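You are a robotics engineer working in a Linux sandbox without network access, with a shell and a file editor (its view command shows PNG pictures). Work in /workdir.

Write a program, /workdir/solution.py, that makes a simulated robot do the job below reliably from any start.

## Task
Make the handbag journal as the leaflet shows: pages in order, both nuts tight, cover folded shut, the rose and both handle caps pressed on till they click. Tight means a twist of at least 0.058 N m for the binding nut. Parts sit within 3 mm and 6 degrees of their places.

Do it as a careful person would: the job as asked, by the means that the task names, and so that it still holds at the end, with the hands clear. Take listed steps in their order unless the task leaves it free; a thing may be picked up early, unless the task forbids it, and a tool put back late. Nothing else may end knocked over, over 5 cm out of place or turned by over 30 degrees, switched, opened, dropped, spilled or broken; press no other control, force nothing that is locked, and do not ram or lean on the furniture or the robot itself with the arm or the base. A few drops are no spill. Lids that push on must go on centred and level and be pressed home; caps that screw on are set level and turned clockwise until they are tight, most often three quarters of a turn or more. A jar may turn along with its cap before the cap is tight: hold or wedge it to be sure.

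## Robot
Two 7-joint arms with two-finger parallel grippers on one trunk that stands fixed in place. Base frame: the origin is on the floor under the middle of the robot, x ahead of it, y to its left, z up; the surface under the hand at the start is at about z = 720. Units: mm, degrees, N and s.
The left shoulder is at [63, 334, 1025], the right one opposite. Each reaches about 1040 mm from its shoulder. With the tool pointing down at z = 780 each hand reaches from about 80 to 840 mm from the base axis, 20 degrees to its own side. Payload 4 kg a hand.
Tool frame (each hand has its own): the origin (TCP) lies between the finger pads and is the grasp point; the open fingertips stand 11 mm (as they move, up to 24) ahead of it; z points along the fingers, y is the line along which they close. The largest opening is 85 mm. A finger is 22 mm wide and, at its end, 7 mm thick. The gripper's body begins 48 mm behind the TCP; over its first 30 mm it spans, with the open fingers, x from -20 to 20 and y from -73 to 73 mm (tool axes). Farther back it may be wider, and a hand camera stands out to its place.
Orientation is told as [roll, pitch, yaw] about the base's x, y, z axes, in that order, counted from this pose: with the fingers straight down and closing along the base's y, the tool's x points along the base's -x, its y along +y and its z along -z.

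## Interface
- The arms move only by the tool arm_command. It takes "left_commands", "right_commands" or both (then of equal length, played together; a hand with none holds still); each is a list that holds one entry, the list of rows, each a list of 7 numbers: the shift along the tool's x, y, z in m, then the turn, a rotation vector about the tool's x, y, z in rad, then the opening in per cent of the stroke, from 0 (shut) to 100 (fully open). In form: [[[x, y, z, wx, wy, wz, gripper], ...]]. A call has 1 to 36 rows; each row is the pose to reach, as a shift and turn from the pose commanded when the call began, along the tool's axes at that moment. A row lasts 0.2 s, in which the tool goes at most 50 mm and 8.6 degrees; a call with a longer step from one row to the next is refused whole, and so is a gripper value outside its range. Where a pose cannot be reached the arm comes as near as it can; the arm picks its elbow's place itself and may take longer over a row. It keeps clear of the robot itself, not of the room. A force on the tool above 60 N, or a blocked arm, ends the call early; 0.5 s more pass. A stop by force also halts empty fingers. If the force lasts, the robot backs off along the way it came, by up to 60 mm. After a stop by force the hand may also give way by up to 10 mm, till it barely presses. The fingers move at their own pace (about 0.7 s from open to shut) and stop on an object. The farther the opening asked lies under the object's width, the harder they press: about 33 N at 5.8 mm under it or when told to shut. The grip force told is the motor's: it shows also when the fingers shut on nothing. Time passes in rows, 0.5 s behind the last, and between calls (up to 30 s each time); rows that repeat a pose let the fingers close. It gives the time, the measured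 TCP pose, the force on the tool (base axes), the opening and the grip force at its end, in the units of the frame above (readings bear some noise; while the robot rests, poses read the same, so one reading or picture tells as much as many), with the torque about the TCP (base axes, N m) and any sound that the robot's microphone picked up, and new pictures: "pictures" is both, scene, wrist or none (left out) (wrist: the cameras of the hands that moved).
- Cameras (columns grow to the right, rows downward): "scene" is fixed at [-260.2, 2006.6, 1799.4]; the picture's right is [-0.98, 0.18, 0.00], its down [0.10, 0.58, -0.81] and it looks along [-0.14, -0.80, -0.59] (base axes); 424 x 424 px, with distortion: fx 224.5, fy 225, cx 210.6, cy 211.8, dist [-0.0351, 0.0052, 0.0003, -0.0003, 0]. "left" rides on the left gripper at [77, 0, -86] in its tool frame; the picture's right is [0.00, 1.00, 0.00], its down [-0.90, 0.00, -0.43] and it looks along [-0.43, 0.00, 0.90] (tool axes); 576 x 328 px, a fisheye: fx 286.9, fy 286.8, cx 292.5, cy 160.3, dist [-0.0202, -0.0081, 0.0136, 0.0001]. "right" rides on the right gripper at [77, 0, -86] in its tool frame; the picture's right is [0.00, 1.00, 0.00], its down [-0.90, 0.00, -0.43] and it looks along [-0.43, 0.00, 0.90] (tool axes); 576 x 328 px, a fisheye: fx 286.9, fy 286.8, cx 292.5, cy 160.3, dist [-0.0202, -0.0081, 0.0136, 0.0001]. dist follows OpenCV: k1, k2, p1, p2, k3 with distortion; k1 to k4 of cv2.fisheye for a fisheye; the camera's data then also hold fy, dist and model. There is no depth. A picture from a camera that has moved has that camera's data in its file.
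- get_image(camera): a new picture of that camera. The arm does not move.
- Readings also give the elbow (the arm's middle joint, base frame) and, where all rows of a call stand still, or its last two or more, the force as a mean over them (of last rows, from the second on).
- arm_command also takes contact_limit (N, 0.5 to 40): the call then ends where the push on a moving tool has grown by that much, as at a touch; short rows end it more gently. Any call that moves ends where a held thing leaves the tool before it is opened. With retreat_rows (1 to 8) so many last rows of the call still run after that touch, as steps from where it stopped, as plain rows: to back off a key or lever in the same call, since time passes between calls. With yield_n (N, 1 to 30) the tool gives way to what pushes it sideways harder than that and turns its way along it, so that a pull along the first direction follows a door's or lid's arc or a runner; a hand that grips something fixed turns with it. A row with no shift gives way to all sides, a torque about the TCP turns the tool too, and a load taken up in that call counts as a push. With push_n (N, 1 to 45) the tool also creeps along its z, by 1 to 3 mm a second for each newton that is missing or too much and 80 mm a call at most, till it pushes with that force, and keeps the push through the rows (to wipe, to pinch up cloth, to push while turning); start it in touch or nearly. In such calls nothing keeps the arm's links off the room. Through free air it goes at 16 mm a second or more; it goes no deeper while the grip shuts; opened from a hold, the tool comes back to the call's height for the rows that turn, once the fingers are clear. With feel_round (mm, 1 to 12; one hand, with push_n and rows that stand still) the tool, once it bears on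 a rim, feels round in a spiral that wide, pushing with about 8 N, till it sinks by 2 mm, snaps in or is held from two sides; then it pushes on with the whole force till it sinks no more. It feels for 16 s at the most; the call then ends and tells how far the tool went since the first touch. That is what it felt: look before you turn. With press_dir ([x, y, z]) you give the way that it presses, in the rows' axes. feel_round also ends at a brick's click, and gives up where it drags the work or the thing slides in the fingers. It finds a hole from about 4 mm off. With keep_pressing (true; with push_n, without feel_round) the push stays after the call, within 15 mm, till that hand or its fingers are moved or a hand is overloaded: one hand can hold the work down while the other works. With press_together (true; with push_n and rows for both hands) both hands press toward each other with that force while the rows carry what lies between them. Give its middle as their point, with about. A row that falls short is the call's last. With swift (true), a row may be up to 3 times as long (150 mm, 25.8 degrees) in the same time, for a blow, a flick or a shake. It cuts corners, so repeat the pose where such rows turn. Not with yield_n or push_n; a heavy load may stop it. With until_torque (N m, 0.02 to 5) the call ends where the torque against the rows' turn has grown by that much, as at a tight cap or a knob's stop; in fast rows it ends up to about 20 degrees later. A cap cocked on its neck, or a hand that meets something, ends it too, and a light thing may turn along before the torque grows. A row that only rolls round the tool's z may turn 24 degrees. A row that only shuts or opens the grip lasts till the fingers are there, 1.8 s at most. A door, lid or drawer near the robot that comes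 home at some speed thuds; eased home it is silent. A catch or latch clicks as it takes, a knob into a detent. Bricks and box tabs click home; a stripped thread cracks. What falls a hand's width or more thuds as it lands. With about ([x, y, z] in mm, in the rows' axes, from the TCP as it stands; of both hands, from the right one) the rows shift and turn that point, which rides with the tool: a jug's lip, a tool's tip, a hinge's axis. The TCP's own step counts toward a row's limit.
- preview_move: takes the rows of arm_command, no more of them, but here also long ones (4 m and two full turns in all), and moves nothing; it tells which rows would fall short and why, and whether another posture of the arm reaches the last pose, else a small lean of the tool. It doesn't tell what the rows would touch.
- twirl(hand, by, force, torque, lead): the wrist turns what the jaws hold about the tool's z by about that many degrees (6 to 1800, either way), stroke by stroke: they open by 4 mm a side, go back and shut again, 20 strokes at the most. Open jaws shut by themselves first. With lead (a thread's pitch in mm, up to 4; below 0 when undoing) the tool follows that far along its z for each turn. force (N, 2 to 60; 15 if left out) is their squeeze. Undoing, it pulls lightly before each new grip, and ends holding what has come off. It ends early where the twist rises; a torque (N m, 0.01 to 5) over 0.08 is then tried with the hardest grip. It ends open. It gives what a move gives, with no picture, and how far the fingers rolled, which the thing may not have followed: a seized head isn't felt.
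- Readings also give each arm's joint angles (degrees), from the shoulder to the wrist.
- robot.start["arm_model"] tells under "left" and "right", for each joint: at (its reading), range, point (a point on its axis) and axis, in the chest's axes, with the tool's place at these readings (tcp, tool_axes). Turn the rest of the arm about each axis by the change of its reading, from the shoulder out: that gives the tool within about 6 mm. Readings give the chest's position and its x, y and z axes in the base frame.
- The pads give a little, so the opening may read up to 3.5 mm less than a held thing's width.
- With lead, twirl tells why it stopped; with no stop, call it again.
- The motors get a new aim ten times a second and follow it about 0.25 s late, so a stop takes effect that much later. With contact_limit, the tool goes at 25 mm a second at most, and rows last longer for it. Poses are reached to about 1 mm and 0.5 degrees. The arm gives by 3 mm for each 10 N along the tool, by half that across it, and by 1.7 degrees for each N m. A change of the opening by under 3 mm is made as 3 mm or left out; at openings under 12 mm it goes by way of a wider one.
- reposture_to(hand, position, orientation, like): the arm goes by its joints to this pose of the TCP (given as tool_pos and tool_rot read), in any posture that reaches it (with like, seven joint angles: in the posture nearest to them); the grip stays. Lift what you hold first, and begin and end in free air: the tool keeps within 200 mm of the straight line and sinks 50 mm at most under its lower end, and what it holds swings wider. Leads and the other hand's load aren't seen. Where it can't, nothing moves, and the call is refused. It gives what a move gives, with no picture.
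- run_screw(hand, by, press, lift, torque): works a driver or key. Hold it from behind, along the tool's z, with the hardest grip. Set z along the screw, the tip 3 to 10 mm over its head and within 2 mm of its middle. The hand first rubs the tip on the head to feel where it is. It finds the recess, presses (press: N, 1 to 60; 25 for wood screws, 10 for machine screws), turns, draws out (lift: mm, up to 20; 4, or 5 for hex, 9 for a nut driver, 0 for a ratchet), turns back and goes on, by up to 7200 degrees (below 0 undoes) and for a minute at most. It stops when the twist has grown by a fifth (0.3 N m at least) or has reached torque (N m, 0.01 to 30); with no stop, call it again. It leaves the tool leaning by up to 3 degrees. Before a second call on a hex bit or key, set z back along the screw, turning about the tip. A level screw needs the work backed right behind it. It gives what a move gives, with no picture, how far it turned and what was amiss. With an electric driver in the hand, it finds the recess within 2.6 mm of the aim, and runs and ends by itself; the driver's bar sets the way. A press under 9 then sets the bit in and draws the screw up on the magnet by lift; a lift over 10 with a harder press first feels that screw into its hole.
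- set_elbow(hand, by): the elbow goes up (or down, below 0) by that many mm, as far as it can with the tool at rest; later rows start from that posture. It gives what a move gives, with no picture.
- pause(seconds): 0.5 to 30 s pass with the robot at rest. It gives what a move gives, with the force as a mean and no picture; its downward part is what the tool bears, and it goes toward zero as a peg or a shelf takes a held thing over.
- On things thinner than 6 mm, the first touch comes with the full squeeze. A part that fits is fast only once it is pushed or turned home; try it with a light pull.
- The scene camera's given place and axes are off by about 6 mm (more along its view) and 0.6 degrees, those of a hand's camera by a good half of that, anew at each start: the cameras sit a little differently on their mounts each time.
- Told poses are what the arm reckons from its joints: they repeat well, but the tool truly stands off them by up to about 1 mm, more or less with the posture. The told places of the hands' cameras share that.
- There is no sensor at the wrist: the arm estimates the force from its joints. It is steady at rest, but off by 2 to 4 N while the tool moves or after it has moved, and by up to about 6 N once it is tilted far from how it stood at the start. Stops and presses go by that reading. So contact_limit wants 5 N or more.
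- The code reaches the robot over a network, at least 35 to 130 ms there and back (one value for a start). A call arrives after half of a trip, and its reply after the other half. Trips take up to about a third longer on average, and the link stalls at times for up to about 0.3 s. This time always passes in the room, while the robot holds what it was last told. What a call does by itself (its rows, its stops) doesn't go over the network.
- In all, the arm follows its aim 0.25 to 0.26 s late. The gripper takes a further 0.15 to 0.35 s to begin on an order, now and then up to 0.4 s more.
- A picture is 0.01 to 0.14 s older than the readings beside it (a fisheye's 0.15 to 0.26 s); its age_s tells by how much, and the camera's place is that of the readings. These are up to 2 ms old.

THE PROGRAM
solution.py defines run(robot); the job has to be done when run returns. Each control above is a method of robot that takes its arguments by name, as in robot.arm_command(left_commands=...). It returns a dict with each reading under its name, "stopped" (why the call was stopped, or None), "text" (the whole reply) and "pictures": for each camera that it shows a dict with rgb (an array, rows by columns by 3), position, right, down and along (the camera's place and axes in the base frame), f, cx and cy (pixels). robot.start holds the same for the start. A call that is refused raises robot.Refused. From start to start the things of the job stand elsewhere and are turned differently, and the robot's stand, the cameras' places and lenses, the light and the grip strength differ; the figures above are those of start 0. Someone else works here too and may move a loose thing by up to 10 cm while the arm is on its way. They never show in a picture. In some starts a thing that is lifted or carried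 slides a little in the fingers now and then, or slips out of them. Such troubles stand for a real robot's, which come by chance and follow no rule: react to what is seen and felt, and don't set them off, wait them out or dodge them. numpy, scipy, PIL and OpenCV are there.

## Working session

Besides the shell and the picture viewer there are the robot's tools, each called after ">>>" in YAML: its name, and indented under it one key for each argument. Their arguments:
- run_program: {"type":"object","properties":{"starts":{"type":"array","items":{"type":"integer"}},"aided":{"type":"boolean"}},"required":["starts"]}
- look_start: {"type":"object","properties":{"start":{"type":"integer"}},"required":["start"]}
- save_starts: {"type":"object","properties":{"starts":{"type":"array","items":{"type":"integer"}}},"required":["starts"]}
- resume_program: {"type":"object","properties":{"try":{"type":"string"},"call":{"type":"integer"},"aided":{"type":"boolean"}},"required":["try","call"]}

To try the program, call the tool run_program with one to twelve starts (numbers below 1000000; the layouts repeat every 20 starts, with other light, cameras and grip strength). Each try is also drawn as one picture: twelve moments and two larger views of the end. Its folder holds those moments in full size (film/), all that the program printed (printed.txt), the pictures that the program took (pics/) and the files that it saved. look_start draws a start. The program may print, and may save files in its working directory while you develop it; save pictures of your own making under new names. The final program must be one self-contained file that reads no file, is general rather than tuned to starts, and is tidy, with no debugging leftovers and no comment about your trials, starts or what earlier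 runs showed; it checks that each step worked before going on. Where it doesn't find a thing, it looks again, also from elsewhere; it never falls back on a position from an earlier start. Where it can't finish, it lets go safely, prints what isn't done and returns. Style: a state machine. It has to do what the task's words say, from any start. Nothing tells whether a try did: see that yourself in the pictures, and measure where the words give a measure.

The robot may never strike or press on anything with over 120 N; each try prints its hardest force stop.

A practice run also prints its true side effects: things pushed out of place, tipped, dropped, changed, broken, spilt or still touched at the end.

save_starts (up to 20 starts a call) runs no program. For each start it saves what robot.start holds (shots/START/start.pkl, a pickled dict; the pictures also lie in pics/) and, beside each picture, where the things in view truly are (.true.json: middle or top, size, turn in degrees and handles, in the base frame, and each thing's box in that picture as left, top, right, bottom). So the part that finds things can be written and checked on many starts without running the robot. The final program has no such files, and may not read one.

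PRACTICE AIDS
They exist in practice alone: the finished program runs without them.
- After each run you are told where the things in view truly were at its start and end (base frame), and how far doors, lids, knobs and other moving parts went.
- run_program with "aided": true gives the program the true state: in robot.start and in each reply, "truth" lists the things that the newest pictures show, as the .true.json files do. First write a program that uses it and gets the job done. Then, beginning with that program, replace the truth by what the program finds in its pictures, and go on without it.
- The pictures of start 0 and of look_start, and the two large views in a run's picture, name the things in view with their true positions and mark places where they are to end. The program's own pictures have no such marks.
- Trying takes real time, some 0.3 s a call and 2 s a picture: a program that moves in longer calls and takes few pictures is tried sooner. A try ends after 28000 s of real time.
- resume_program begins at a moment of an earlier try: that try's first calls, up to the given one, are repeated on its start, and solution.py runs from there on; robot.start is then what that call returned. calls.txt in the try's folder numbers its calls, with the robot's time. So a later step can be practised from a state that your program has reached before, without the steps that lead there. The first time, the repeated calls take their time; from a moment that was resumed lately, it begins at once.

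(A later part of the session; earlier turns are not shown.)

```bash
cd /workdir && cat src/d_cover.py src/e1_edges.py
```

```text
# ---------------------------------------------------------------- finding the cover

def cover_print(points):
    """How red the cover's inside is at points of its frame."""
    x, y = points[..., 0], points[..., 1]
    result = np.full(x.shape, -0.3, np.float32)
    for x0, x1, (ring_x, ring_y) in PRINT_PANELS:
        i, j = np.round((x - ring_x) / PRINT_PITCH), np.round((y - ring_y) / PRINT_PITCH)
        offset = (x - ring_x - i * PRINT_PITCH) + 1j * (y - ring_y - j * PRINT_PITCH)
        radius, angle = abs(offset), np.angle(offset, deg=True)

        def dots(count, distance, size, phase=0.0):
            return abs(radius * np.exp(1j * np.radians(wrap(angle - phase, 360 / count))) - distance) < size

        ring = (radius < 3.8) | dots(16, 13.3, 1.7)
        daisy = (radius < 6) | dots(8, 7, 2.4) | dots(8, 11.3, 1.6, 22.5)
        result[(x >= x0) & (x < x1) & np.where((i + j) % 2 == 0, ring, daisy)] = 0.7
    for eyelet in (FRONT_EYELET, FLAP_EYELET):
        result[np.hypot(x - eyelet, y) < 8.2] = 0.15
    return result


PRINT_STEP = 0.5
PRINT_GRID = plane_grid(-160, 198, -100, 100, PRINT_STEP)
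PRINT = blur(cover_print(PRINT_GRID), 1.4)
PRINT_AREA = ndimage.binary_erosion(inside(COVER_OUTLINE, PRINT_GRID), iterations=2)
PAGE_AREA = vec((-20, -80), (65, -80), (65, 80), (-20, 80))     # what the pages may hide


def pattern(red, seen):
    """The print's pattern in an image of 2 mm cells, evened out for light and shade."""
    marks = detail(red, seen, 0.6, 5)
    return marks / np.sqrt(blur(marks ** 2, 10) + 0.008 ** 2)


def spot_cover(view):
    """The cover's rough pose anywhere in a picture, and how well it matches."""
    cells = plane_grid(-190, 190, -190, 190, PRINT_STEP)
    area = inside(COVER_OUTLINE, cells[::4, ::4])
    template = pattern(blur(cover_print(cells), 3)[::4, ::4], area) / np.float32(area.sum())
    grid, colours, seen = view.overhead(BLOCK_Z, 2.0)
    return best_match(pattern(redness(colours), seen), grid, template, np.arange(0, 360, 2.0))


def under_cover(cover, points, margin=3.0):
    outline = np.c_[COVER_OUTLINE + margin * np.sign(COVER_OUTLINE), np.zeros(len(COVER_OUTLINE))]
    return inside(apply(cover, outline)[:, :2], points)


def spot_block(view, cover):
    """The pose of the pressing block's top, x along it, from the wooden rim that shows beside the cover."""
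    outside = (abs(plane_grid(-150, 150, -150, 150, 1.5)[..., :2]) - np.array(BLOCK_SIZE) / 2).max(-1)
    rim = np.float32(-outside * np.exp(-outside ** 2 / 12))
    grid, colours, seen = view.overhead(BLOCK_Z, 1.5)
    hidden = under_cover(cover, grid)
    wood = np.clip(detail(warmth(colours), seen & ~hidden, 0.5, 5) / 0.05, -1, 1)
    return best_match(wood, grid, rim / abs(rim).sum(), np.arange(78, 102.1, 0.75), 0.85 * hidden)


def print_marks(view, cover, reach, span=(-137, 175)):
    """Patches of the print that a picture shows: their places on the cover, their pixels, and how many it should."""
    colours, seen = view.sample(apply(cover, PRINT_GRID))
    red = blur(redness(colours), 1.0)
    half, far = 20, int(reach / PRINT_STEP)
    places, found, in_sight = [], [], 0
    for i in range(70, red.shape[0] - 65, 24):
        for j in range(68, red.shape[1] - 65, 24):
            patch = np.s_[i - half:i + half + 1, j - half:j + half + 1]
            place = PRINT_GRID[i, j]
            if not (span[0] <= place[0] <= span[1] and PRINT_AREA[patch].all() and seen[patch].all()):
                continue
            in_sight += not inside(PAGE_AREA, place)
            window = red[i - half - far:i + half + far + 1, j - half - far:j + half + far + 1]
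            score = cv2.matchTemplate(window, PRINT[patch], cv2.TM_CCOEFF_NORMED)
            a, b = np.unravel_index(score.argmax(), score.shape)
            if score[a, b] > 0.72 and 0 < a < 2 * far and 0 < b < 2 * far:
                shift = vec(a + vertex(*score[a - 1:a + 2, b]) - far,
                            b + vertex(*score[a, b - 1:b + 2]) - far, 0)
                places.append(place)
                found.append(place + shift * PRINT_STEP)
    return np.reshape(places, (-1, 3)), view.pixel(apply(cover, np.reshape(found, (-1, 3)))), in_sight


def fit_cover(view, cover, sigma):
    """The cover's pose from its print, or None where too little of it is found near the guess.

    The print repeats, so part of it also matches where the cover is off by a whole pitch.
    """
    for reach in (10, 2.5):
        places, pixels, in_sight = print_marks(view, cover, reach)
        if len(places) < 12:
            return None
        cover = adjust(cover, lambda guess: mark_errors([(view, places, pixels)], guess), sigma)
    good = np.linalg.norm(view.pixel(apply(cover, places)) - pixels, axis=1) < 1.6
    return cover if (good & ~inside(PAGE_AREA, places)).sum() >= max(10, 0.55 * in_sight) else None


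SEAM = vec(11, 0, 4)


def seam_column(view):
    """The pixel column of the dark seam between the shut fingers' pads."""
    points = apply(view.hand, SEAM + plane_grid(-10, 10, -18, 18, 0.1)[..., ::-1])
    light = ndimage.gaussian_filter1d(view.sample(points)[0].sum((0, 2)), 7)
    pads, fingers = np.minimum(light[50:-110], light[110:-50]), np.maximum(light[:-160], light[160:])
    return view.pixel(points[100, 80 + np.argmax(2 * pads - fingers - light[80:-80])])[0]


def calibrate(views, shut, cover, correction):
    """The camera mount's error, from pictures of the cover at a known height and one of the shut fingers."""
    sigma = vec(4, 4, 5, 0.6, 0.6, 0.6, 0.3, 30, 30, 30, 0.2, 0.2)
    start, seam = cover, seam_column(shut)
    x = np.concatenate([correction, np.zeros(5)])

    def cover_at(x):
        return pose(start[:3, 3] + [x[7], x[8], 0], turn([x[10], x[11], x[9]]) @ start[:3, :3])

    for reach in (12, 2.5):
        marks = [(view, *print_marks(view, cover_at(x), reach, (-100, 130))[:2]) for view in views]

        def errors(x):
            for view in views:
                view.correct(x[:7])
            return mark_errors(marks, cover_at(x))

        def residuals(x):
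            e = errors(x) / 0.5
            shut.correct(x[:7])
            aside = shut.pixel(apply(shut.hand, SEAM))[0] - seam
            return np.concatenate([0.3 * e / (1 + e * e / 4) ** 0.25, x / sigma, [aside / 0.1]])

        if min(len(places) for _, places, _ in marks) < 10:
            return None
        x = least_squares(residuals, x, method="lm", max_nfev=400).x
        error = np.median(abs(errors(x)))
    return (x[:7], cover_at(x)) if error < 0.6 else None


# ---------------------------------------------------------------- outlines
# An outline is an array of points, each with its edge's direction, in a thing's own frame.
# A shape is a function that gives the outline as it is seen from an eye point in that frame.

def segment(a, b, step=3.0):
    points = np.linspace(a, b, max(2, int(norm(np.subtract(b, a)) / step)))
    return np.stack([points, np.tile(unit(np.subtract(b, a)), (len(points), 1))], 1)


def circle(centre, radius, count=20):
    return np.array([(centre + radius * toward(angle), toward(angle + 90))
                     for angle in np.arange(count) * 360 / count])


def rectangle(length, width, corner=5.0, step=3.0):
    x, y = length / 2, width / 2
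    return np.concatenate([segment((side * x, corner - y, 0), (side * x, y - corner, 0), step) for side in (1, -1)]
                          + [segment((corner - x, side * y, 0), (x - corner, side * y, 0), step) for side in (1, -1)])


def silhouette(points, eye, count):
    """The outline of the convex body that some points span."""
    local = (points - eye) @ turn(swing(UP, unit(points.mean(0) - eye + 1e-6)))
    image = np.float32(local[:, :2] / local[:, 2:] * 1000)
    hull = cv2.convexHull(image, returnPoints=False).ravel()
    hull = np.r_[hull, hull[0]]
    run = np.r_[0, np.cumsum(np.linalg.norm(np.diff(image[hull], axis=0), axis=1))]
    ends = [np.stack([np.interp((np.arange(count) + part) / count * run[-1], run, axis)
                      for axis in points[hull].T], 1) for part in (0.3, 0.7)]
    return np.stack([(ends[0] + ends[1]) / 2, unit(ends[1] - ends[0])], 1)


def turned_shape(profile, creases):
    """The shape of a round part from its profile (radius, height) and the creases on it.

    A crease is a circle's radius and height, then the elevations of the normals on its two sides.
    """
    body = np.concatenate([circle(UP * z, radius, 48)[:, 0] for radius, z in profile])
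    rings = np.concatenate([circle(UP * z, radius) for radius, z, *_ in creases])
    slopes = np.radians(np.repeat([crease[2:] for crease in creases], 20, axis=0))[..., None]
    normals = np.cross(rings[:, 1], UP)[:, None] * np.cos(slopes) + UP * np.sin(slopes)

    def shape(eye):
        return np.concatenate([silhouette(body, eye, 40), rings[(normals @ unit(eye) > 0.15).all(1)]])

    return shape


def outline_of(shape, placed, view):
    return shape(apply(inverse(placed), view.position))


def edge_marks(view, placed, outline, reach):
    """For the points of an outline, the nearest strong step of colour across it.

    Gives which points are in sight, which have such a step, its pixel and the pixel direction across it.
    """
    points = apply(placed, outline[:, 0])
    pixels = view.pixel(points)
    along = unit(view.pixel(points + 0.3 * outline[:, 1] @ placed[:3, :3].T) - pixels)
    across = along[:, ::-1] * [1, -1]
    reach = max(1.2, reach * view.focal[0] / norm(points.mean(0) - view.position))
    offsets = np.arange(-reach - 1.5, reach + 1.6, 0.3)
    colours, seen = view.read(pixels[:, None] + across[:, None] * offsets[:, None])
    step = np.linalg.norm(ndimage.gaussian_filter1d(colours, 2.0, axis=1, order=1), axis=2) / 0.3
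    crests = step * (step == ndimage.maximum_filter1d(step, 3, axis=1))
    best = np.argmax((crests * np.exp(-(offsets / reach) ** 2))[:, 4:-4], axis=1) + 4
    rows = np.arange(len(step))
    found = pixels + across * (offsets[best] + 0.3 * vertex(*(step[rows, best + k] for k in (-1, 0, 1))))[:, None]
    seen = seen[:, 3:-3].all(1)
    return seen, seen & (crests[rows, best] > 3), found, across


def fit_edges(views, placed, shape, sigma, reaches):
    """Fits a shape to the pictures; gives its pose and the share of its outline that meets an edge."""
    for reach in reaches:
        outlines = [outline_of(shape, placed, view) for view in views]
        marks = [edge_marks(view, placed, outline, reach) for view, outline in zip(views, outlines)]

        def errors(guess):
            return np.concatenate([((view.pixel(apply(guess, outline[:, 0])) - pixels) * across).sum(1)[valid]
                                   for view, outline, (_, valid, pixels, across) in zip(views, outlines, marks)])

        if len(errors(placed)) < 8:
            return placed, 0.0
        placed = adjust(placed, errors, sigma)
    return placed, float((abs(errors(placed)) < 1.0).sum() / sum(mark[0].sum() for mark in marks))


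def edge_scores(view, guess, shape, reach, step, turns=(0.0,)):
    """How well a shape meets edges at each level shift from a guess and each turn about the upright."""
    outline = outline_of(shape, guess, view)
    centre, height = guess[:3, 3], apply(guess, outline[:, 0]).mean(0)
    points, ahead = (view.on_plane(view.pixel(apply(guess, outline[:, 0] + k * outline[:, 1])), height) - centre
                     for k in (0, 0.3))
    across = np.degrees(np.arctan2(*(ahead - points).T[1::-1])) + 90
    far = int(reach / step)
    size = step * (np.ceil(np.linalg.norm(points[:, :2], axis=1).max() / step) + far + 1)
    colours, seen = view.sample(plane_grid(-size, size, -size, size, step) + [*centre[:2], height[2]])
    along_x, along_y = np.gradient(blur(colours, 0.8), axis=(0, 1))
    slopes = [np.linalg.norm(along_x * c + along_y * s, axis=2) for c, s, _ in map(toward, range(0, 180, 15))]
    edges = [np.where(seen, (slopes[k] - slopes[k - 6]) / (slopes[k] + slopes[k - 6] + 6), 0.1) for k in range(12)]
    scores = np.zeros((len(turns), 2 * far + 1, 2 * far + 1), np.float32)
    for score, angle in zip(scores, turns):
        cells = np.round((points @ turn(UP * angle).T + size) / step).astype(int) - far
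        for (i, j, _), k in zip(cells, np.round((across + angle) / 15).astype(int) % 12):
            score += edges[k][i:i + 2 * far + 1, j:j + 2 * far + 1]
    return scores / len(points)


def shifted(guess, scores, cell, step, turns=(0.0,)):
    """The pose that a cell of edge_scores stands for."""
    shift = (vec(cell[1], cell[2], 0) - vec(1, 1, 0) * (scores.shape[1] // 2)) * step
    return pose(guess[:3, 3] + shift, turn(UP * turns[cell[0]]) @ guess[:3, :3])


def locate(views, guess, shape, reach, step=0.5, turns=(0.0,)):
    """The pose near a guess at which a shape meets edges best, and its score."""
    scores = np.mean([edge_scores(view, guess, shape, reach, step, turns) for view in views], 0)
    return shifted(guess, scores, np.unravel_index(scores.argmax(), scores.shape), step, turns), float(scores.max())


def likeliest(views, guesses, shape, reach):
    """The pose near any of some guesses at which a shape meets edges best."""
    return max((locate(views, guess, shape, reach) for guess in guesses), key=lambda fit: fit[1])[0]


# ---------------------------------------------------------------- finding the pages

PAGE_EDGE = rectangle(PAGE_WIDTH, PAGE_LENGTH)
PAGE_RINGS = np.concatenate([circle(hole, PAGE_HOLE_RADIUS) for hole in PAGE_HOLES])
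PAGE_OUTLINE = np.concatenate([PAGE_EDGE, PAGE_RINGS])
PAGE_STRIP = plane_grid(13, 24, -26, 26, 1)


def fit_page(view, page, sigma=ON_LEVEL, reach=6.0):
    """A page's pose near a guess, or None."""
    page, _ = locate([view], page, lambda eye: PAGE_OUTLINE, reach, 0.5, np.arange(-reach, reach + 0.1, 0.75))
    page, met = fit_edges([view], page, lambda eye: PAGE_OUTLINE, sigma, (1.2, 0.8, 0.8))
    return page if met > 0.55 and locate([view], page, lambda eye: PAGE_EDGE, 0.5)[1] > 0.27 else None


def page_colour(view, page):
    """The colour of a page's plain binding strip."""
    return np.median(view.sample(apply(page, PAGE_STRIP))[0], (0, 1))


def spot_pages(view, z, tilt):
    """What looks like a page near a height, tilted by up to about so much: (quality, pose, colour) for each."""
    turns, centre = np.arange(0, 180, 3.0), flat((*view.position[:2], z))
    scores = edge_scores(view, centre, lambda eye: PAGE_EDGE, view.position[2] - z, 2.0, turns)
    pages = []
    for i, j in peaks(scores.max(0), 5, 0.3)[:25]:
        guess = shifted(centre, scores, (scores[:, i, j].argmax(), i, j), 2.0, turns)
        guess, met = fit_edges([view], guess, lambda eye: PAGE_EDGE, (30, 30, 8, tilt, tilt, 30), (3, 2, 1.5, 1.0))
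        ends = locate([view], guess, lambda eye: PAGE_EDGE[abs(PAGE_EDGE[:, 1, 0]) > 0.5], 1.0, 1.0)[1]
        for page in (guess, guess @ flat((0, 0, 0), 180)):
            holes = locate([view], page, lambda eye: PAGE_RINGS, 1.5)[1]
            if min(holes, ends, met) > 0.42 and view.sample(apply(page, PAGE_STRIP))[1].all():
                pages.append((holes + ends + met, page, page_colour(view, page)))
    return pages


def distinct(finds, spacing):
    """The best of (quality, pose, ...) finds that lie closer together than a spacing."""
    kept = []
    for find in sorted(finds, key=lambda find: -find[0]):
        if all(norm((find[1] - other[1])[:2, 3]) > spacing for other in kept):
            kept.append(find)
    return kept


def tint(colour):
    """A colour's hue and strength, in a form that shade and glare change little."""
    steps = -np.diff(colour) / np.max(colour)
    return steps * (0.5 + norm(steps)) / (0.05 + norm(steps))


def name_colours(colours, known, names):
    """Shares out the names among some colours by the known ones: {name: index of the colour}."""
    cost = [[norm(tint(colour) - tint(known[name])) ** 2 for colour in colours] for name in names]
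    return {names[row]: column for row, column in zip(*linear_sum_assignment(np.reshape(cost, (len(names), -1))))}
```

```bash
cd /workdir && cat src/e2_parts.py src/e3_handle.py
```

```text
# ---------------------------------------------------------------- finding nuts, rose and caps

def ring_mask(inner, outer, sector=None):
    """Weights for the mean over a ring of 1 mm cells, or over a sixth of it."""
    cells = plane_grid(-22, 22, -22, 22, 1)
    radius = np.linalg.norm(cells, axis=2)
    mask = np.clip(outer + 0.5 - radius, 0, 1) * np.clip(radius - inner + 0.5, 0, 1)
    if sector is not None:
        mask *= np.degrees(np.arctan2(cells[..., 1], cells[..., 0])) % 360 // 60 == sector
    return mask / mask.sum()


def standout(image, core, inner, outer, spared=0):
    """How far a disc rises over the sectors of a ring round it, but for the highest few."""
    around = np.sort([correlate(image, ring_mask(inner, outer, k)) for k in range(6)], 0)
    return correlate(image, ring_mask(-1, core)) - around[-1 - spared]


def nut_clue(colours):
    """High at a grey thing with a dark hole, or, as a nut on its rim shows none, with edges all by itself."""
    body, light = correlate(colours, ring_mask(3.5, 6.5)), np.log(colours.sum(2) + 30)
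    grey = np.ptp(body, axis=2) < 0.3 * (body.max(2) + 20)
    edges = np.linalg.norm(np.gradient(blur(light, 0.8)), axis=0)
    return np.maximum(standout(-light, 1.6, 4, 6), 5 * standout(edges, 7, 13, 19, 1)) * grey


def rose_clue(colours):
    pink = colours @ np.float32([1, -1.5, 0.5]) / (colours.sum(2) + 60)
    return 10 * standout(pink, 11, 17, 21, 1) * (correlate(warmth(colours), ring_mask(-1, 11)) < 0.22)


def goldness(colours):
    return (colours[..., 1] - colours[..., 2]) / (colours[..., 1:].sum(-1) + 30)


def cap_clue(colours):
    return 3 * standout(goldness(colours), 5, 10, 14, 1)


class Kind:
    """A kind of round part. Its frame: origin in the middle of its foot, z along its axis."""

    def __init__(self, name, profile, creases, clue, gold, clearance, squeeze):
        self.name, self.profile, self.clue, self.gold = name, np.array(profile, float), clue, gold
        self.clearance, self.squeeze = clearance, squeeze
        self.radius, self.height = self.profile.max(0)
        self.shape, self.rim = turned_shape(profile, creases), creases[0][1]

    def middle(self, part):
        return apply(part, UP * self.height / 2)

    def lying(self, middle, tilt, direction):
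        return pose(middle, turn(toward(direction + 90) * tilt)) @ pose(-UP * self.height / 2)

    def flipped(self, part):
        """The part turned over, with its foot where its top rim was."""
        return part @ pose(UP * self.rim, turn((180, 0, 0)))

    def suits(self, views, point):
        """Whether the pictures show this kind's colour at a point."""
        colours = [view.sample(point + plane_grid(-4, 4, -4, 4, 1) @ view.frame[:3, :3].T)[0] for view in views]
        return self.gold[0] < np.median(goldness(np.array(colours))) < self.gold[1]

    def lowest(self, part):
        """The height of the part's lowest point."""
        tilt = np.radians(tilt_of(part))
        return part[2, 3] + (self.profile @ (-np.sin(tilt), np.cos(tilt))).min()

    def hold(self, pitch, offset):
        """The tool's pose in the part's frame: pitched about the closing line, and offset from the axis."""
        slope = np.sin(np.radians(pitch))
        tip = vec(offset, 0, max(self.clearance - offset * slope, 1.2 + 11 * abs(slope)))
        return pose(tip, tool(0, (0, pitch, 0))) @ pose(-UP * finger_reach(2 * self.radius))


NUT = Kind("nut", [(6.2, 0), (7, 0.8), (7, 7.2), (6.2, 8)], [(2.5, 8, 90, 90), (2.5, 0, -90, -90)], nut_clue,
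           gold=(-0.15, 0.15), clearance=1.5, squeeze=11)
ROSE = Kind("rose", [(11.9, 0), (11.9, 10.2), (11.2, 11)], [(1.6, 11, 90, 90), (2.5, 0, -90, -90)], rose_clue,
            gold=(-0.3, 0.1), clearance=2.5, squeeze=0)
CAP = Kind("cap", [(6.5, 0), (6.5, 10.2), (4.8, 11.1), (2.5, 11.8), (0.5, 12)],
           [(6.5, 10.2, 0, 60), (6.5, 0, 0, -90), (2.5, 0, -90, -90)], cap_clue,
           gold=(0.23, 1), clearance=3.0, squeeze=0)

# How a part may lie: its axis's tilt and that tilt's direction. It stands, lies on its side, or leans on something.
ROUGH_STANCES = [(0, 0)] + [(90, direction) for direction in range(0, 180, 45)]
STANCES = ([(0, 0)], [(90, direction) for direction in range(0, 360, 15)],
           [(tilt, direction) for tilt in (22, 42, 66) for direction in range(0, 360, 30)])


def spot_parts(view, kind):
    """Places in a picture that may hold a part of a kind: (quality, pose) for each."""
    grid, colours, seen = view.overhead(BOARD_Z + 6, 1.0, 1.2)
    clue = kind.clue(colours) * ndimage.binary_erosion(seen, iterations=8)
    return [(clue[cell], pose(grid[cell])) for cell in peaks(clue, 8, 0.15)[:40] if kind.suits([view], grid[cell])]


def hole_in_foot(views, part):
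    """Above 0 where the pictures show a dark hole in a part's foot, below 0 where they show none."""
    cells = plane_grid(-5, 5, -5, 5, 0.5)
    radius, depths = np.linalg.norm(cells, axis=2), []
    for view in views:
        colours, seen = view.sample(apply(part, cells))
        if unit(apply(inverse(part), view.position))[2] < -0.3 and seen.all():
            light = np.log(colours.sum(2) + 30)
            depths.append(np.median(light[(radius > 3.3) & (radius < 5)]) - np.percentile(light[radius < 2.5], 25))
    return np.mean(depths) - 0.3 if depths else 0.0


def fit_part(views, kind, point):
    """A part's pose near a point of the first picture, however it lies, and how well it matches."""
    def search(middles, stances, reach):
        guesses = [kind.lying(middle, *stance) for middle in middles for stance in stances]
        return likeliest(views, guesses, kind.shape, reach)

    def refine(part):
        part, _ = fit_edges(views, part, kind.shape, (5, 5, 3, *[0 if level(part) else 5] * 3), (1.2, 0.8))
        return part, locate(views, part, kind.shape, 0.5)[1]

    def level(part):
        return abs(part[2, 2]) > 0.999

    def merit(fit):
        part, score = fit
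        end = part[2, 2] if kind is NUT else hole_in_foot(views, part) - hole_in_foot(views, kind.flipped(part))
        return score + 0.04 * level(part) + (0.01 if kind is NUT else 0.15) * end

    heights = np.arange(724, 776, 3.0)
    middle = kind.middle(search([views[0].on_plane(views[0].pixel(point), UP * z) for z in heights], ROUGH_STANCES, 6))
    parts = [search([middle + UP * rise for rise in (-3, -1.5, 0, 1.5, 3)], stances, 3) for stances in STANCES]
    return max((refine(end) for part in parts for end in (part, kind.flipped(part))), key=merit)


def fit_held(view, kind, part):
    """A held part's pose near a guess, or None. The pads centre it, but it may sit anywhere along them."""
    across = view.hand[:3, 1]

    def centred(guess):
        return moved(guess, across * np.dot(view.hand[:3, 3] - guess[:3, 3], across))

    guesses = [moved(centred(part), np.cross(across, UP) * shift) for shift in np.arange(-4, 4.1, 0.25)]
    part = max(guesses, key=lambda guess: locate([view], guess, kind.shape, 0, 0.25)[1])
    part, met = fit_edges([view], part, kind.shape, (1, 1, 0, 0, 0, 0), (0.6,))
    return centred(part) if met > 0.6 else None


def height_on_post(view, kind, post, heights, reach=0.5):
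    """The height over a post's base at which a picture shows a part's foot, or None if the part is not there."""
    scores = [locate([view], pose(post + UP * z), kind.shape, reach)[1] for z in heights]
    return heights[np.argmax(scores)] if max(scores) > 0.3 else None


def clutter(view, z):
    """Where a level plane shows edges, or is out of sight: its points, and a value from 0 to 1 for each."""
    grid, colours, seen = view.overhead(z, 1.0, 0.8)
    slopes = np.linalg.norm(np.gradient(blur(np.log(colours + 20), 1.5), axis=(0, 1)), axis=(0, 3))
    return grid, np.where(seen, np.clip(slopes / 0.08 - 0.4, 0, 1), 0.3)

# ---------------------------------------------------------------- finding the handle and the folded bag

def bead_at(run):
    """A bead's centre and the way along the string, at a distance from the handle's apex."""
    angle = np.clip(np.degrees(run / HANDLE_RADIUS), -90, 90)
    along = toward(90 - angle)
    return (vec(-HANDLE_LEG, 0, 0) + HANDLE_RADIUS * toward(180 - angle)
            + along * (run - np.radians(angle) * HANDLE_RADIUS), along)


BEADS = np.array([bead_at(BEAD_PITCH * (k + 0.5)) for k in range(-14, 14)])
BLUE_BEADS = BEADS[abs(np.arange(-14, 14) + 0.5) % 3 == 0.5, 0]
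HANDLE_MIDDLE = vec(-45, 0, 0)
HANDLE_ENDS = (vec(0, HANDLE_RADIUS, 0), vec(0, -HANDLE_RADIUS, 0))
EYELET_SHAPE = turned_shape([(7.8, -3), (7.8, 3)], [(7.8, 3, 0, 90), (3, 3, 90, 90)])


def copies(shape, places):
    """The shape of several like things that stand at some places."""
    return lambda eye: np.concatenate([shape(eye - place) + [place, 0 * UP] for place in places])


def handle_shape(eye):
    sight = unit(BEADS[:, 0] - eye)
    across = unit(np.cross(sight, BEADS[:, 1]))
    along = np.cross(across, sight)
    rims = [np.stack([BEADS[:, 0] + BEAD_RADIUS * (c * across + s * along), c * along - s * across], 1)
            for c, s, _ in map(toward, (-40, 0, 40, 140, 180, 220))]
    return np.concatenate([copies(EYELET_SHAPE, HANDLE_ENDS)(eye), *rims])


def spot_handle(view, hidden):
    """The handle's rough pose anywhere in a picture, by its blue beads, and how well it matches."""
    cells = plane_grid(-90, 90, -90, 90, 1.5) + HANDLE_MIDDLE
    beads = np.exp(-(np.linalg.norm(cells[:, :, None] - BLUE_BEADS, axis=3).min(2) / 3.5) ** 2)
    grid, colours, seen = view.overhead(BLOCK_Z + 2, 1.5)
    blue = np.minimum(standout(-warmth(colours), 1.7, 4.5, 7, 1) / 0.05, 1) * (seen & ~hidden(grid))
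    middle, score = best_match(np.maximum(blue, 0), grid, beads / beads.sum(), np.arange(0, 360, 2.0))
    return middle @ pose(-HANDLE_MIDDLE), score


def bead_marks(view, handle):
    """The blue beads that a picture shows near their expected places, and their pixels."""
    places, found = [], []
    for bead in BLUE_BEADS[abs(BLUE_BEADS[:, 1]) > BEAD_PITCH]:
        grid = apply(handle, bead) + plane_grid(-18, 18, -18, 18, 1)
        colours, seen = view.sample(grid)
        blue = np.pad(standout(-warmth(colours), 3, 7, 10, 1)[9:-9, 9:-9], 9)
        cell = np.unravel_index(blue.argmax(), blue.shape)
        if blue[cell] > 0.015 and seen[12:-12, 12:-12].all():
            places.append(bead)
            found.append(grid[cell])
    return np.reshape(places, (-1, 3)), view.pixel(np.reshape(found, (-1, 3)))


def fit_handle(views, guess, sigma=ANY_WAY):
    """The handle's pose near a guess, or None."""
    handle = guess
    for _ in range(2):
        marks = [(view, *bead_marks(view, handle)) for view in views]
        if sum(len(places) for _, places, _ in marks) > 1:
            handle = adjust(handle, lambda placed: 0.5 * mark_errors(marks, placed), sigma)
    handle, met = max((fit_edges(views, start, handle_shape, sigma, (2, 1.5, 1, 0.8)) for start in (guess, handle)),
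                      key=lambda fit: fit[1])
    return handle if met > 0.7 and locate(views, handle, handle_shape, 0.5)[1] > 0.18 else None


def mirrored(edges, step):
    """An outline of straight edges and their mirror images on the other side of the cover."""
    return np.concatenate([segment(*np.multiply(edge, (1, side, 1)), step) for edge in edges for side in (1, -1)])


def flap_edges(sag):
    """The shut flap's outline; sag is the slope at which a finger presses it down."""
    edges = (((-51.7, 1), (-51.7, 48)), ((-49, 49.9), (-3, 47.2)), ((6.4, 2), (6.4, 36)))
    return mirrored([[(u, v, 27.8 - sag * (u - STRIP_HINGE)) for u, v in edge] for edge in edges], 2.0)


def panel_edges(sag):
    return np.concatenate([flap_edges(sag), mirrored([((47, 75.9, 25.8), (-40, 52.8, 25.8 - 87 * sag))], 3.0)])


SAG = 0.12
PRESSED_FLAP = np.concatenate([flap_edges(SAG), circle(CLASP_POST + UP * (28.4 - 29 * SAG), 8.2, 60)])
EAR_EDGES = mirrored((((-20.3, 66.3, 0), (-23.2, 75.5, 0)), ((-25, 76.5, 0), (-42, 76.5, 0)),
                      ((-43.6, 75.5, 0), (-44.7, 64.3, 0))), 1.0)
PIN_SHAPE = turned_shape([(2.5, 6), (2.5, PIN_HEIGHT - 2.5), (1.4, PIN_HEIGHT)], [(1.4, PIN_HEIGHT, 90, 90)])
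ROSE_SHAPE = copies(ROSE.shape, [CLASP_POST + UP * ROSE_HOME])


def ear_shape(eye):
    return np.concatenate([EAR_EDGES, copies(PIN_SHAPE, EAR_PINS)(eye)[::2]])


def fit_bag(view, bag, clasped, reach):
    """The folded bag's pose near a guess, or None; till the rose is on, a finger presses it shut.

    The panels give its direction. As they have some play, its place comes from the rose or the ears.
    """
    panels, anchor = (panel_edges(0), ROSE_SHAPE) if clasped else (panel_edges(SAG), ear_shape)
    bag, _ = locate([view], bag, lambda eye: panels, reach, reach / 24, np.linspace(-1, 1, 41) * min(reach / 2, 45))
    bag, _ = fit_edges([view], bag, lambda eye: panels, ON_LEVEL, (3, 1.5, 1.0))
    if locate([view], bag, lambda eye: panels, 0.5)[1] < 0.3:
        return None
    bag, _ = locate([view], bag, anchor, 3, 0.25)
    bag, met = fit_edges([view], bag, anchor, (3, 3, 0, 0, 0, 1), (0.7,))
    return bag if met > 0.5 else None
```

```bash
cd /workdir && cat src/f_arm.py
```

```text
# ---------------------------------------------------------------- the arms

class Trouble(Exception):
    """A step did not go as it should; back names an earlier state that has to be done again."""

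    def __init__(self, message, back=None):
        super().__init__(message)
        self.back = back


TRAVEL_Z = 815.0
CARRY_Z = 835.0      # a held thing clears the folded bag
STROKE = 85.0
WRIST = vec(0, 0, -310)
ALL_YAWS = np.arange(0, 360, 15.0)
HAND_HULL = np.array([(102, y, z) for y in (-25, 25) for z in (-70, -110)]
                     + [(x, y, -48) for x in (-20, 20) for y in (-73, 73)]
                     + [55 * toward(angle) + UP * z for angle in ALL_YAWS for z in (-130, -310)])


class Arm:
    """One arm: its measured pose, the pose last commanded, its camera and what it holds."""

    def __init__(self, robot, name):
        self.robot, self.name = robot, name
        self.side = 1 if name == "left" else -1
        self.shoulder = (np.array(robot.start["chest position"])
                         + robot.start["arm_model"][name]["point"][1])
        self.correction = np.zeros(7)
        self.bias = np.eye(4)    # turns a true pose into the one that this arm measures
        self.fence = np.inf      # x of the leaflet's foot
        self.held = None         # a held thing's pose in the tool frame
        self.origin = None       # the tool pose in which it was picked up
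        self.let_go_at = None    # where it was lost or put back after trouble
        self.fumbles = []        # grasps that came to nothing
        self.pressing = False    # the fingers hold the cover down
        self.clicked = False
        self.opening = STROKE
        self.adopt(robot.start)

    def read(self, reply):
        self.reply = reply
        angles = Rotation.from_euler("xyz", reply[self.name + "_tool_rot"], degrees=True)
        self.pose = pose(reply[self.name + "_tool_pos"], angles.as_matrix() @ TOOL_DOWN)
        self.width = reply[self.name + "_width"]
        self.joints = reply[self.name + "_joint angles"]
        self.clicked |= any(sound in reply.get("text", "").partition("heard:")[2] for sound in ("snap", "click"))

    def adopt(self, reply):
        """Takes the measured pose as the commanded one, after a call that found its own way."""
        self.read(reply)
        self.aim = self.pose
        wound = self.bearing(self.pose) - 180 - self.side * self.joints[6]
        self.yaw = wound + wrap(yaw_and_lean(self.pose)[0] - wound)

    def view(self):
        return View(self.reply["pictures"][self.name], self.pose, self.width, self.correction)

    def load(self):
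        """Where the held thing is."""
        return self.pose @ self.held

    def putting(self, place):
        """The tool pose that brings the held thing to a place."""
        return place @ inverse(self.held)

    def slips(self, pitches, rolls=(0,)):
        """Poses to which the held thing may have slid: turned about the closing line or across it, and sunk."""
        tip = apply(self.pose, UP * (finger_reach(self.width) - 4))
        return [raised(pivoted(self.load(), tip, self.pose[:3, :3] @ (roll, pitch, 0)), -sunk)
                for pitch in pitches for roll in rolls for sunk in (0, 2.5)]

    # -- which poses suit the arm

    def bearing(self, target):
        """The direction of the forearm as the leant tool sees it; the last joint turns from there."""
        reach = apply(target, WRIST) - self.shoulder
        bend = np.arccos(np.clip((norm(reach) ** 2 + 314 ** 2 - 421 ** 2) / (628 * norm(reach)), -1, 1))
        slope = min(bend - np.arcsin(unit(reach)[2]), 1.2)
        forearm = toward(heading(reach)) * np.cos(slope) - UP * np.sin(slope)
        return heading(turn(-yaw_and_lean(target)[1]) @ forearm)

    def strain(self, target):
        """By how many mm the wrist would be outside its comfortable distance from the shoulder."""
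        distance = norm(apply(target, WRIST) - self.shoulder)
        return max(0.0, distance - 712, 275 - distance)

    def awkward(self, target):
        """A cost for strain, for a wrist near its stop, a hand near the leaflet and a grasp that has failed."""
        x, _, z = apply(target, HAND_HULL).T
        room = abs(wrap(yaw_and_lean(target)[0] - self.bearing(target)))
        failed = sum(norm((target - old)[:3, 3]) < 8 and abs(target[:3, 1] @ old[:3, 1]) > 0.9 for old in self.fumbles)
        return (self.strain(target) + 2 * max(0, 30 - room) + 25 * failed
                + max(0, (x - 0.36 * (z - TABLE_Z)).max() - self.fence))

    def effort(self, target):
        return self.awkward(target) + norm(yaw_and_lean(target)[1]) / 4 + abs(self.winding(target) - self.yaw) / 40

    def eased(self, target, point):
        """The pose, leant about a point as little as brings it into comfortable reach."""
        axis = unit(np.cross(UP, point - self.shoulder))
        for angle in sorted(range(-45, 46, 2), key=abs):
            if self.strain(target) == 0:
                break
            leant = pivoted(target, point, axis * angle)
            if self.strain(leant) == 0:
                return leant
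        return target

    def winding(self, *targets):
        """The yaw of the first target, in the turn that leaves the wrist most room for them all."""
        yaws = np.unwrap([yaw_and_lean(target)[0] for target in targets], period=360)
        offsets = np.unwrap([yaw - self.bearing(target) for yaw, target in zip(yaws, targets)], period=360)
        middle = (offsets.min() + offsets.max()) / 2
        return yaws[0] + wrap(middle + 180) - 180 - middle

    # -- moves

    def play(self, rows, loaded=False, **options):
        """Runs rows (pose, yaw in full turns); gives why they stopped early, or None.

        loaded says that the tool presses on something and so stands off its commanded pose.
        """
        while rows:
            batch, rows = rows[:36], rows[36:]
            steps = [inverse(self.aim) @ row for row, _ in batch]
            commands = [[*map(float, s[:3, 3] / 1000), *map(float, np.radians(rotvec_of(s))),
                         self.opening / STROKE * 100] for s in steps]
            extra = {k: v for k, v in options.items() if not (rows and k == "pictures")}
            reply = self.robot.arm_command(**{self.name + "_commands": [commands]}, **extra)
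            self.read(reply)
            self.aim, self.yaw = batch[-1]
            stopped = reply["stopped"] or ("out of reach" if "out of reach" in reply["text"] else None)
            distance, angle = gap(self.aim, self.pose)
            if stopped or not loaded and (distance > 2 or angle > 1):
                self.adopt(reply)
            if stopped:
                return stopped
        return None

    def move(self, *targets, opening=None, step=45.0, yaw=None, rest=0, **options):
        """Goes through the targets in straight lines; yaw names the last one's yaw in full turns."""
        if opening is not None:
            self.opening = float(np.clip(opening, 0, STROKE))
        rows = []
        position, (_, lean), angle = self.aim[:3, 3], yaw_and_lean(self.aim), self.yaw
        for target in targets:
            new_angle, new_lean = yaw_and_lean(target)
            near = angle if yaw is None or target is not targets[-1] else yaw
            new_angle = near + wrap(new_angle - near)
            count = int(np.ceil(max(norm(target[:3, 3] - position) / step, 1,
                                    np.hypot(new_angle - angle, 1.3 * norm(new_lean - lean)) / 7.5)))
            for k in np.arange(1, count + 1) / count:
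                row_angle = angle + k * (new_angle - angle)
                rows.append((pose(position + k * (target[:3, 3] - position),
                                  tool(row_angle, lean + k * (new_lean - lean))), row_angle))
            position, lean, angle = target[:3, 3], new_lean, new_angle
        return self.play(rows + (rows[-1:] or [(self.aim, self.yaw)]) * rest, **options)

    def go(self, *targets, **options):
        """A move that must get there."""
        stopped = self.move(*targets, **options)
        if stopped:
            raise Trouble(f"the {self.name} arm stopped: {stopped}")

    def roll(self, by, **options):
        """Turns the upright tool about its axis in the fastest rows; clockwise is below 0."""
        angles = np.linspace(0, by, int(np.ceil(abs(by) / 23.5)) + 1)[1:]
        return self.play([(self.aim @ flat((0, 0, 0), -angle), self.yaw + angle) for angle in angles], **options)

    def settle(self, target, **options):
        """Goes to a pose, so that the next move takes out what the motors leave over."""
        self.go(target, rest=1, **options)
        self.aim = self.pose

    def travel(self, target, *later, height=TRAVEL_Z, opening=None, **options):
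        """Goes up, across and down to a pose, with the wrist turned to suit the later poses too."""
        height = max(height, min(self.aim[2, 3], target[2, 3]))
        if self.aim[2, 3] < height - 1:
            self.go(at_height(self.aim, height), step=20)
        self.pressing = False
        above = at_height(target, max(height, target[2, 3]))
        low = target[2, 3] < height
        self.go(above, yaw=self.winding(target, *later), opening=opening, step=45 if self.held is None else 25,
                **({} if low else options))
        if low:
            self.go(target, step=20, **options)

    def shoot(self, target=None, *later, **options):
        """A picture from a pose, taken once the arm has come to rest."""
        if target is None:
            self.go(rest=1, pictures="wrist")
        else:
            self.travel(target, *later, rest=3, pictures="wrist", **options)
        return self.view()

    def look(self, point, height, yaws=ALL_YAWS, aside=0.2):
        """A picture of a point from a height over it, with the camera aside by a share of that height."""
        poses = [self.eased(pose(point + UP * (height - 86) + toward(yaw) * (77 - aside * height), tool(yaw)), point)
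                 for yaw in yaws]
        return self.shoot(min(poses, key=self.effort), opening=STROKE if self.held is None else None)

    def grip(self, opening):
        self.move(opening=opening, rest=1, loaded=True)

    def touch(self, *targets):
        """Moves gently down through some poses; tells whether something was met on the way.

        The force is only an estimate, so a stop counts once it has come twice at the same height.
        """
        stop = np.inf
        while True:
            ahead = [target for target in targets[:-1] if target[2, 3] < self.pose[2, 3]]
            stopped = self.move(*ahead, targets[-1], step=2.0, contact_limit=6.0)
            if stopped and "force" not in stopped and "blocked" not in stopped:
                raise Trouble(f"the {self.name} arm stopped: {stopped}")
            if self.pose[2, 3] > min(stop - 0.7, np.inf if stopped else targets[-1][2, 3] + 1.8):
                self.adopt(self.reply)
                return True
            if not stopped:
                return False
            stop = self.pose[2, 3]

    def push(self, force, *shifts, rows=10, **options):
        """Presses straight down with a force, and wipes through some shifts from where the tool is."""
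        self.move(*(moved(self.aim, shift) for shift in shifts), step=1.5, rest=rows, push_n=force,
                  press_dir=[float(c) for c in -self.aim[2, :3]], **options)
        self.adopt(self.reply)

    def hold(self, force):
        """Presses straight down, and goes on pressing while the other hand works."""
        self.push(force, rows=6, keep_pressing=True)
        self.pressing = True

    def press_home(self, forces):
        """Presses harder and harder till it clicks, and eases off."""
        for force in forces:
            if not self.clicked:
                self.push(force)
        self.push(3, rows=5)

    def pick(self, thing, grasp, width, squeeze, clear, slack):
        """Takes a thing of a width from a height clear over its grasp; the floor may be slack higher than thought."""
        advance = finger_reach(width) - finger_reach(self.opening)
        self.fumbles.append(grasp)
        self.settle(raised(grasp, clear + 3), step=20)
        if self.touch(raised(grasp, clear), grasp):
            if self.pose[2, 3] > grasp[2, 3] + slack:
                raise Trouble("the fingers met something before they were round the part")
            self.go(raised(self.aim, advance + 0.8))
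        self.grip(squeeze)
        if not width - 3.5 < self.width < width + 2 or self.width < squeeze + 0.5:
            raise Trouble("the fingers did not close on the part")
        self.fumbles.pop()
        self.held, self.origin, self.let_go_at = inverse(self.pose) @ thing, self.pose, None

    def release(self, by=10.0, rise=45.0):
        self.held = None
        self.grip(self.width + by)
        self.go(raised(self.aim, rise), step=12)

    def withdraw(self):
        """After trouble: puts back what is still held, and lifts the hand clear."""
        self.adopt(self.reply)
        if self.held is not None:
            if self.width > self.opening + 0.5:
                self.travel(raised(self.origin, 20), height=max(self.aim[2, 3] + 10, CARRY_Z))
                self.touch(self.origin)
            self.let_go_at = vec(*self.load()[:2, 3], BLOCK_Z)
        if self.held is not None or self.aim[2, 3] < TRAVEL_Z and not self.pressing:
            self.release(6)

    def park(self):
        if self.side * self.aim[1, 3] < 480 or self.aim[2, 3] < 880:
            yaw = np.clip(self.yaw, -280, -80)
            self.travel(pose((400, 520 * self.side, 900), tool(yaw)), height=860, opening=STROKE)

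    def straighten(self):
        """Brings the arm into its usual posture, with the elbow over the line to the hand."""
        if self.joints[1] < 0 or abs(self.joints[2]) > 100:
            target = pose((450, self.pose[1, 3], max(1000, self.pose[2, 3] - 50)), tool(-90))
            azimuth = heading(target[:3, 3] - self.shoulder)
            self.adopt(self.robot.reposture_to(
                hand=self.name, position=[float(c) for c in target[:3, 3]], orientation=[0, 0, -90],
                like=[-self.side * azimuth, 35, 0, 95, 0, 50, self.side * (azimuth - 90)]))
```

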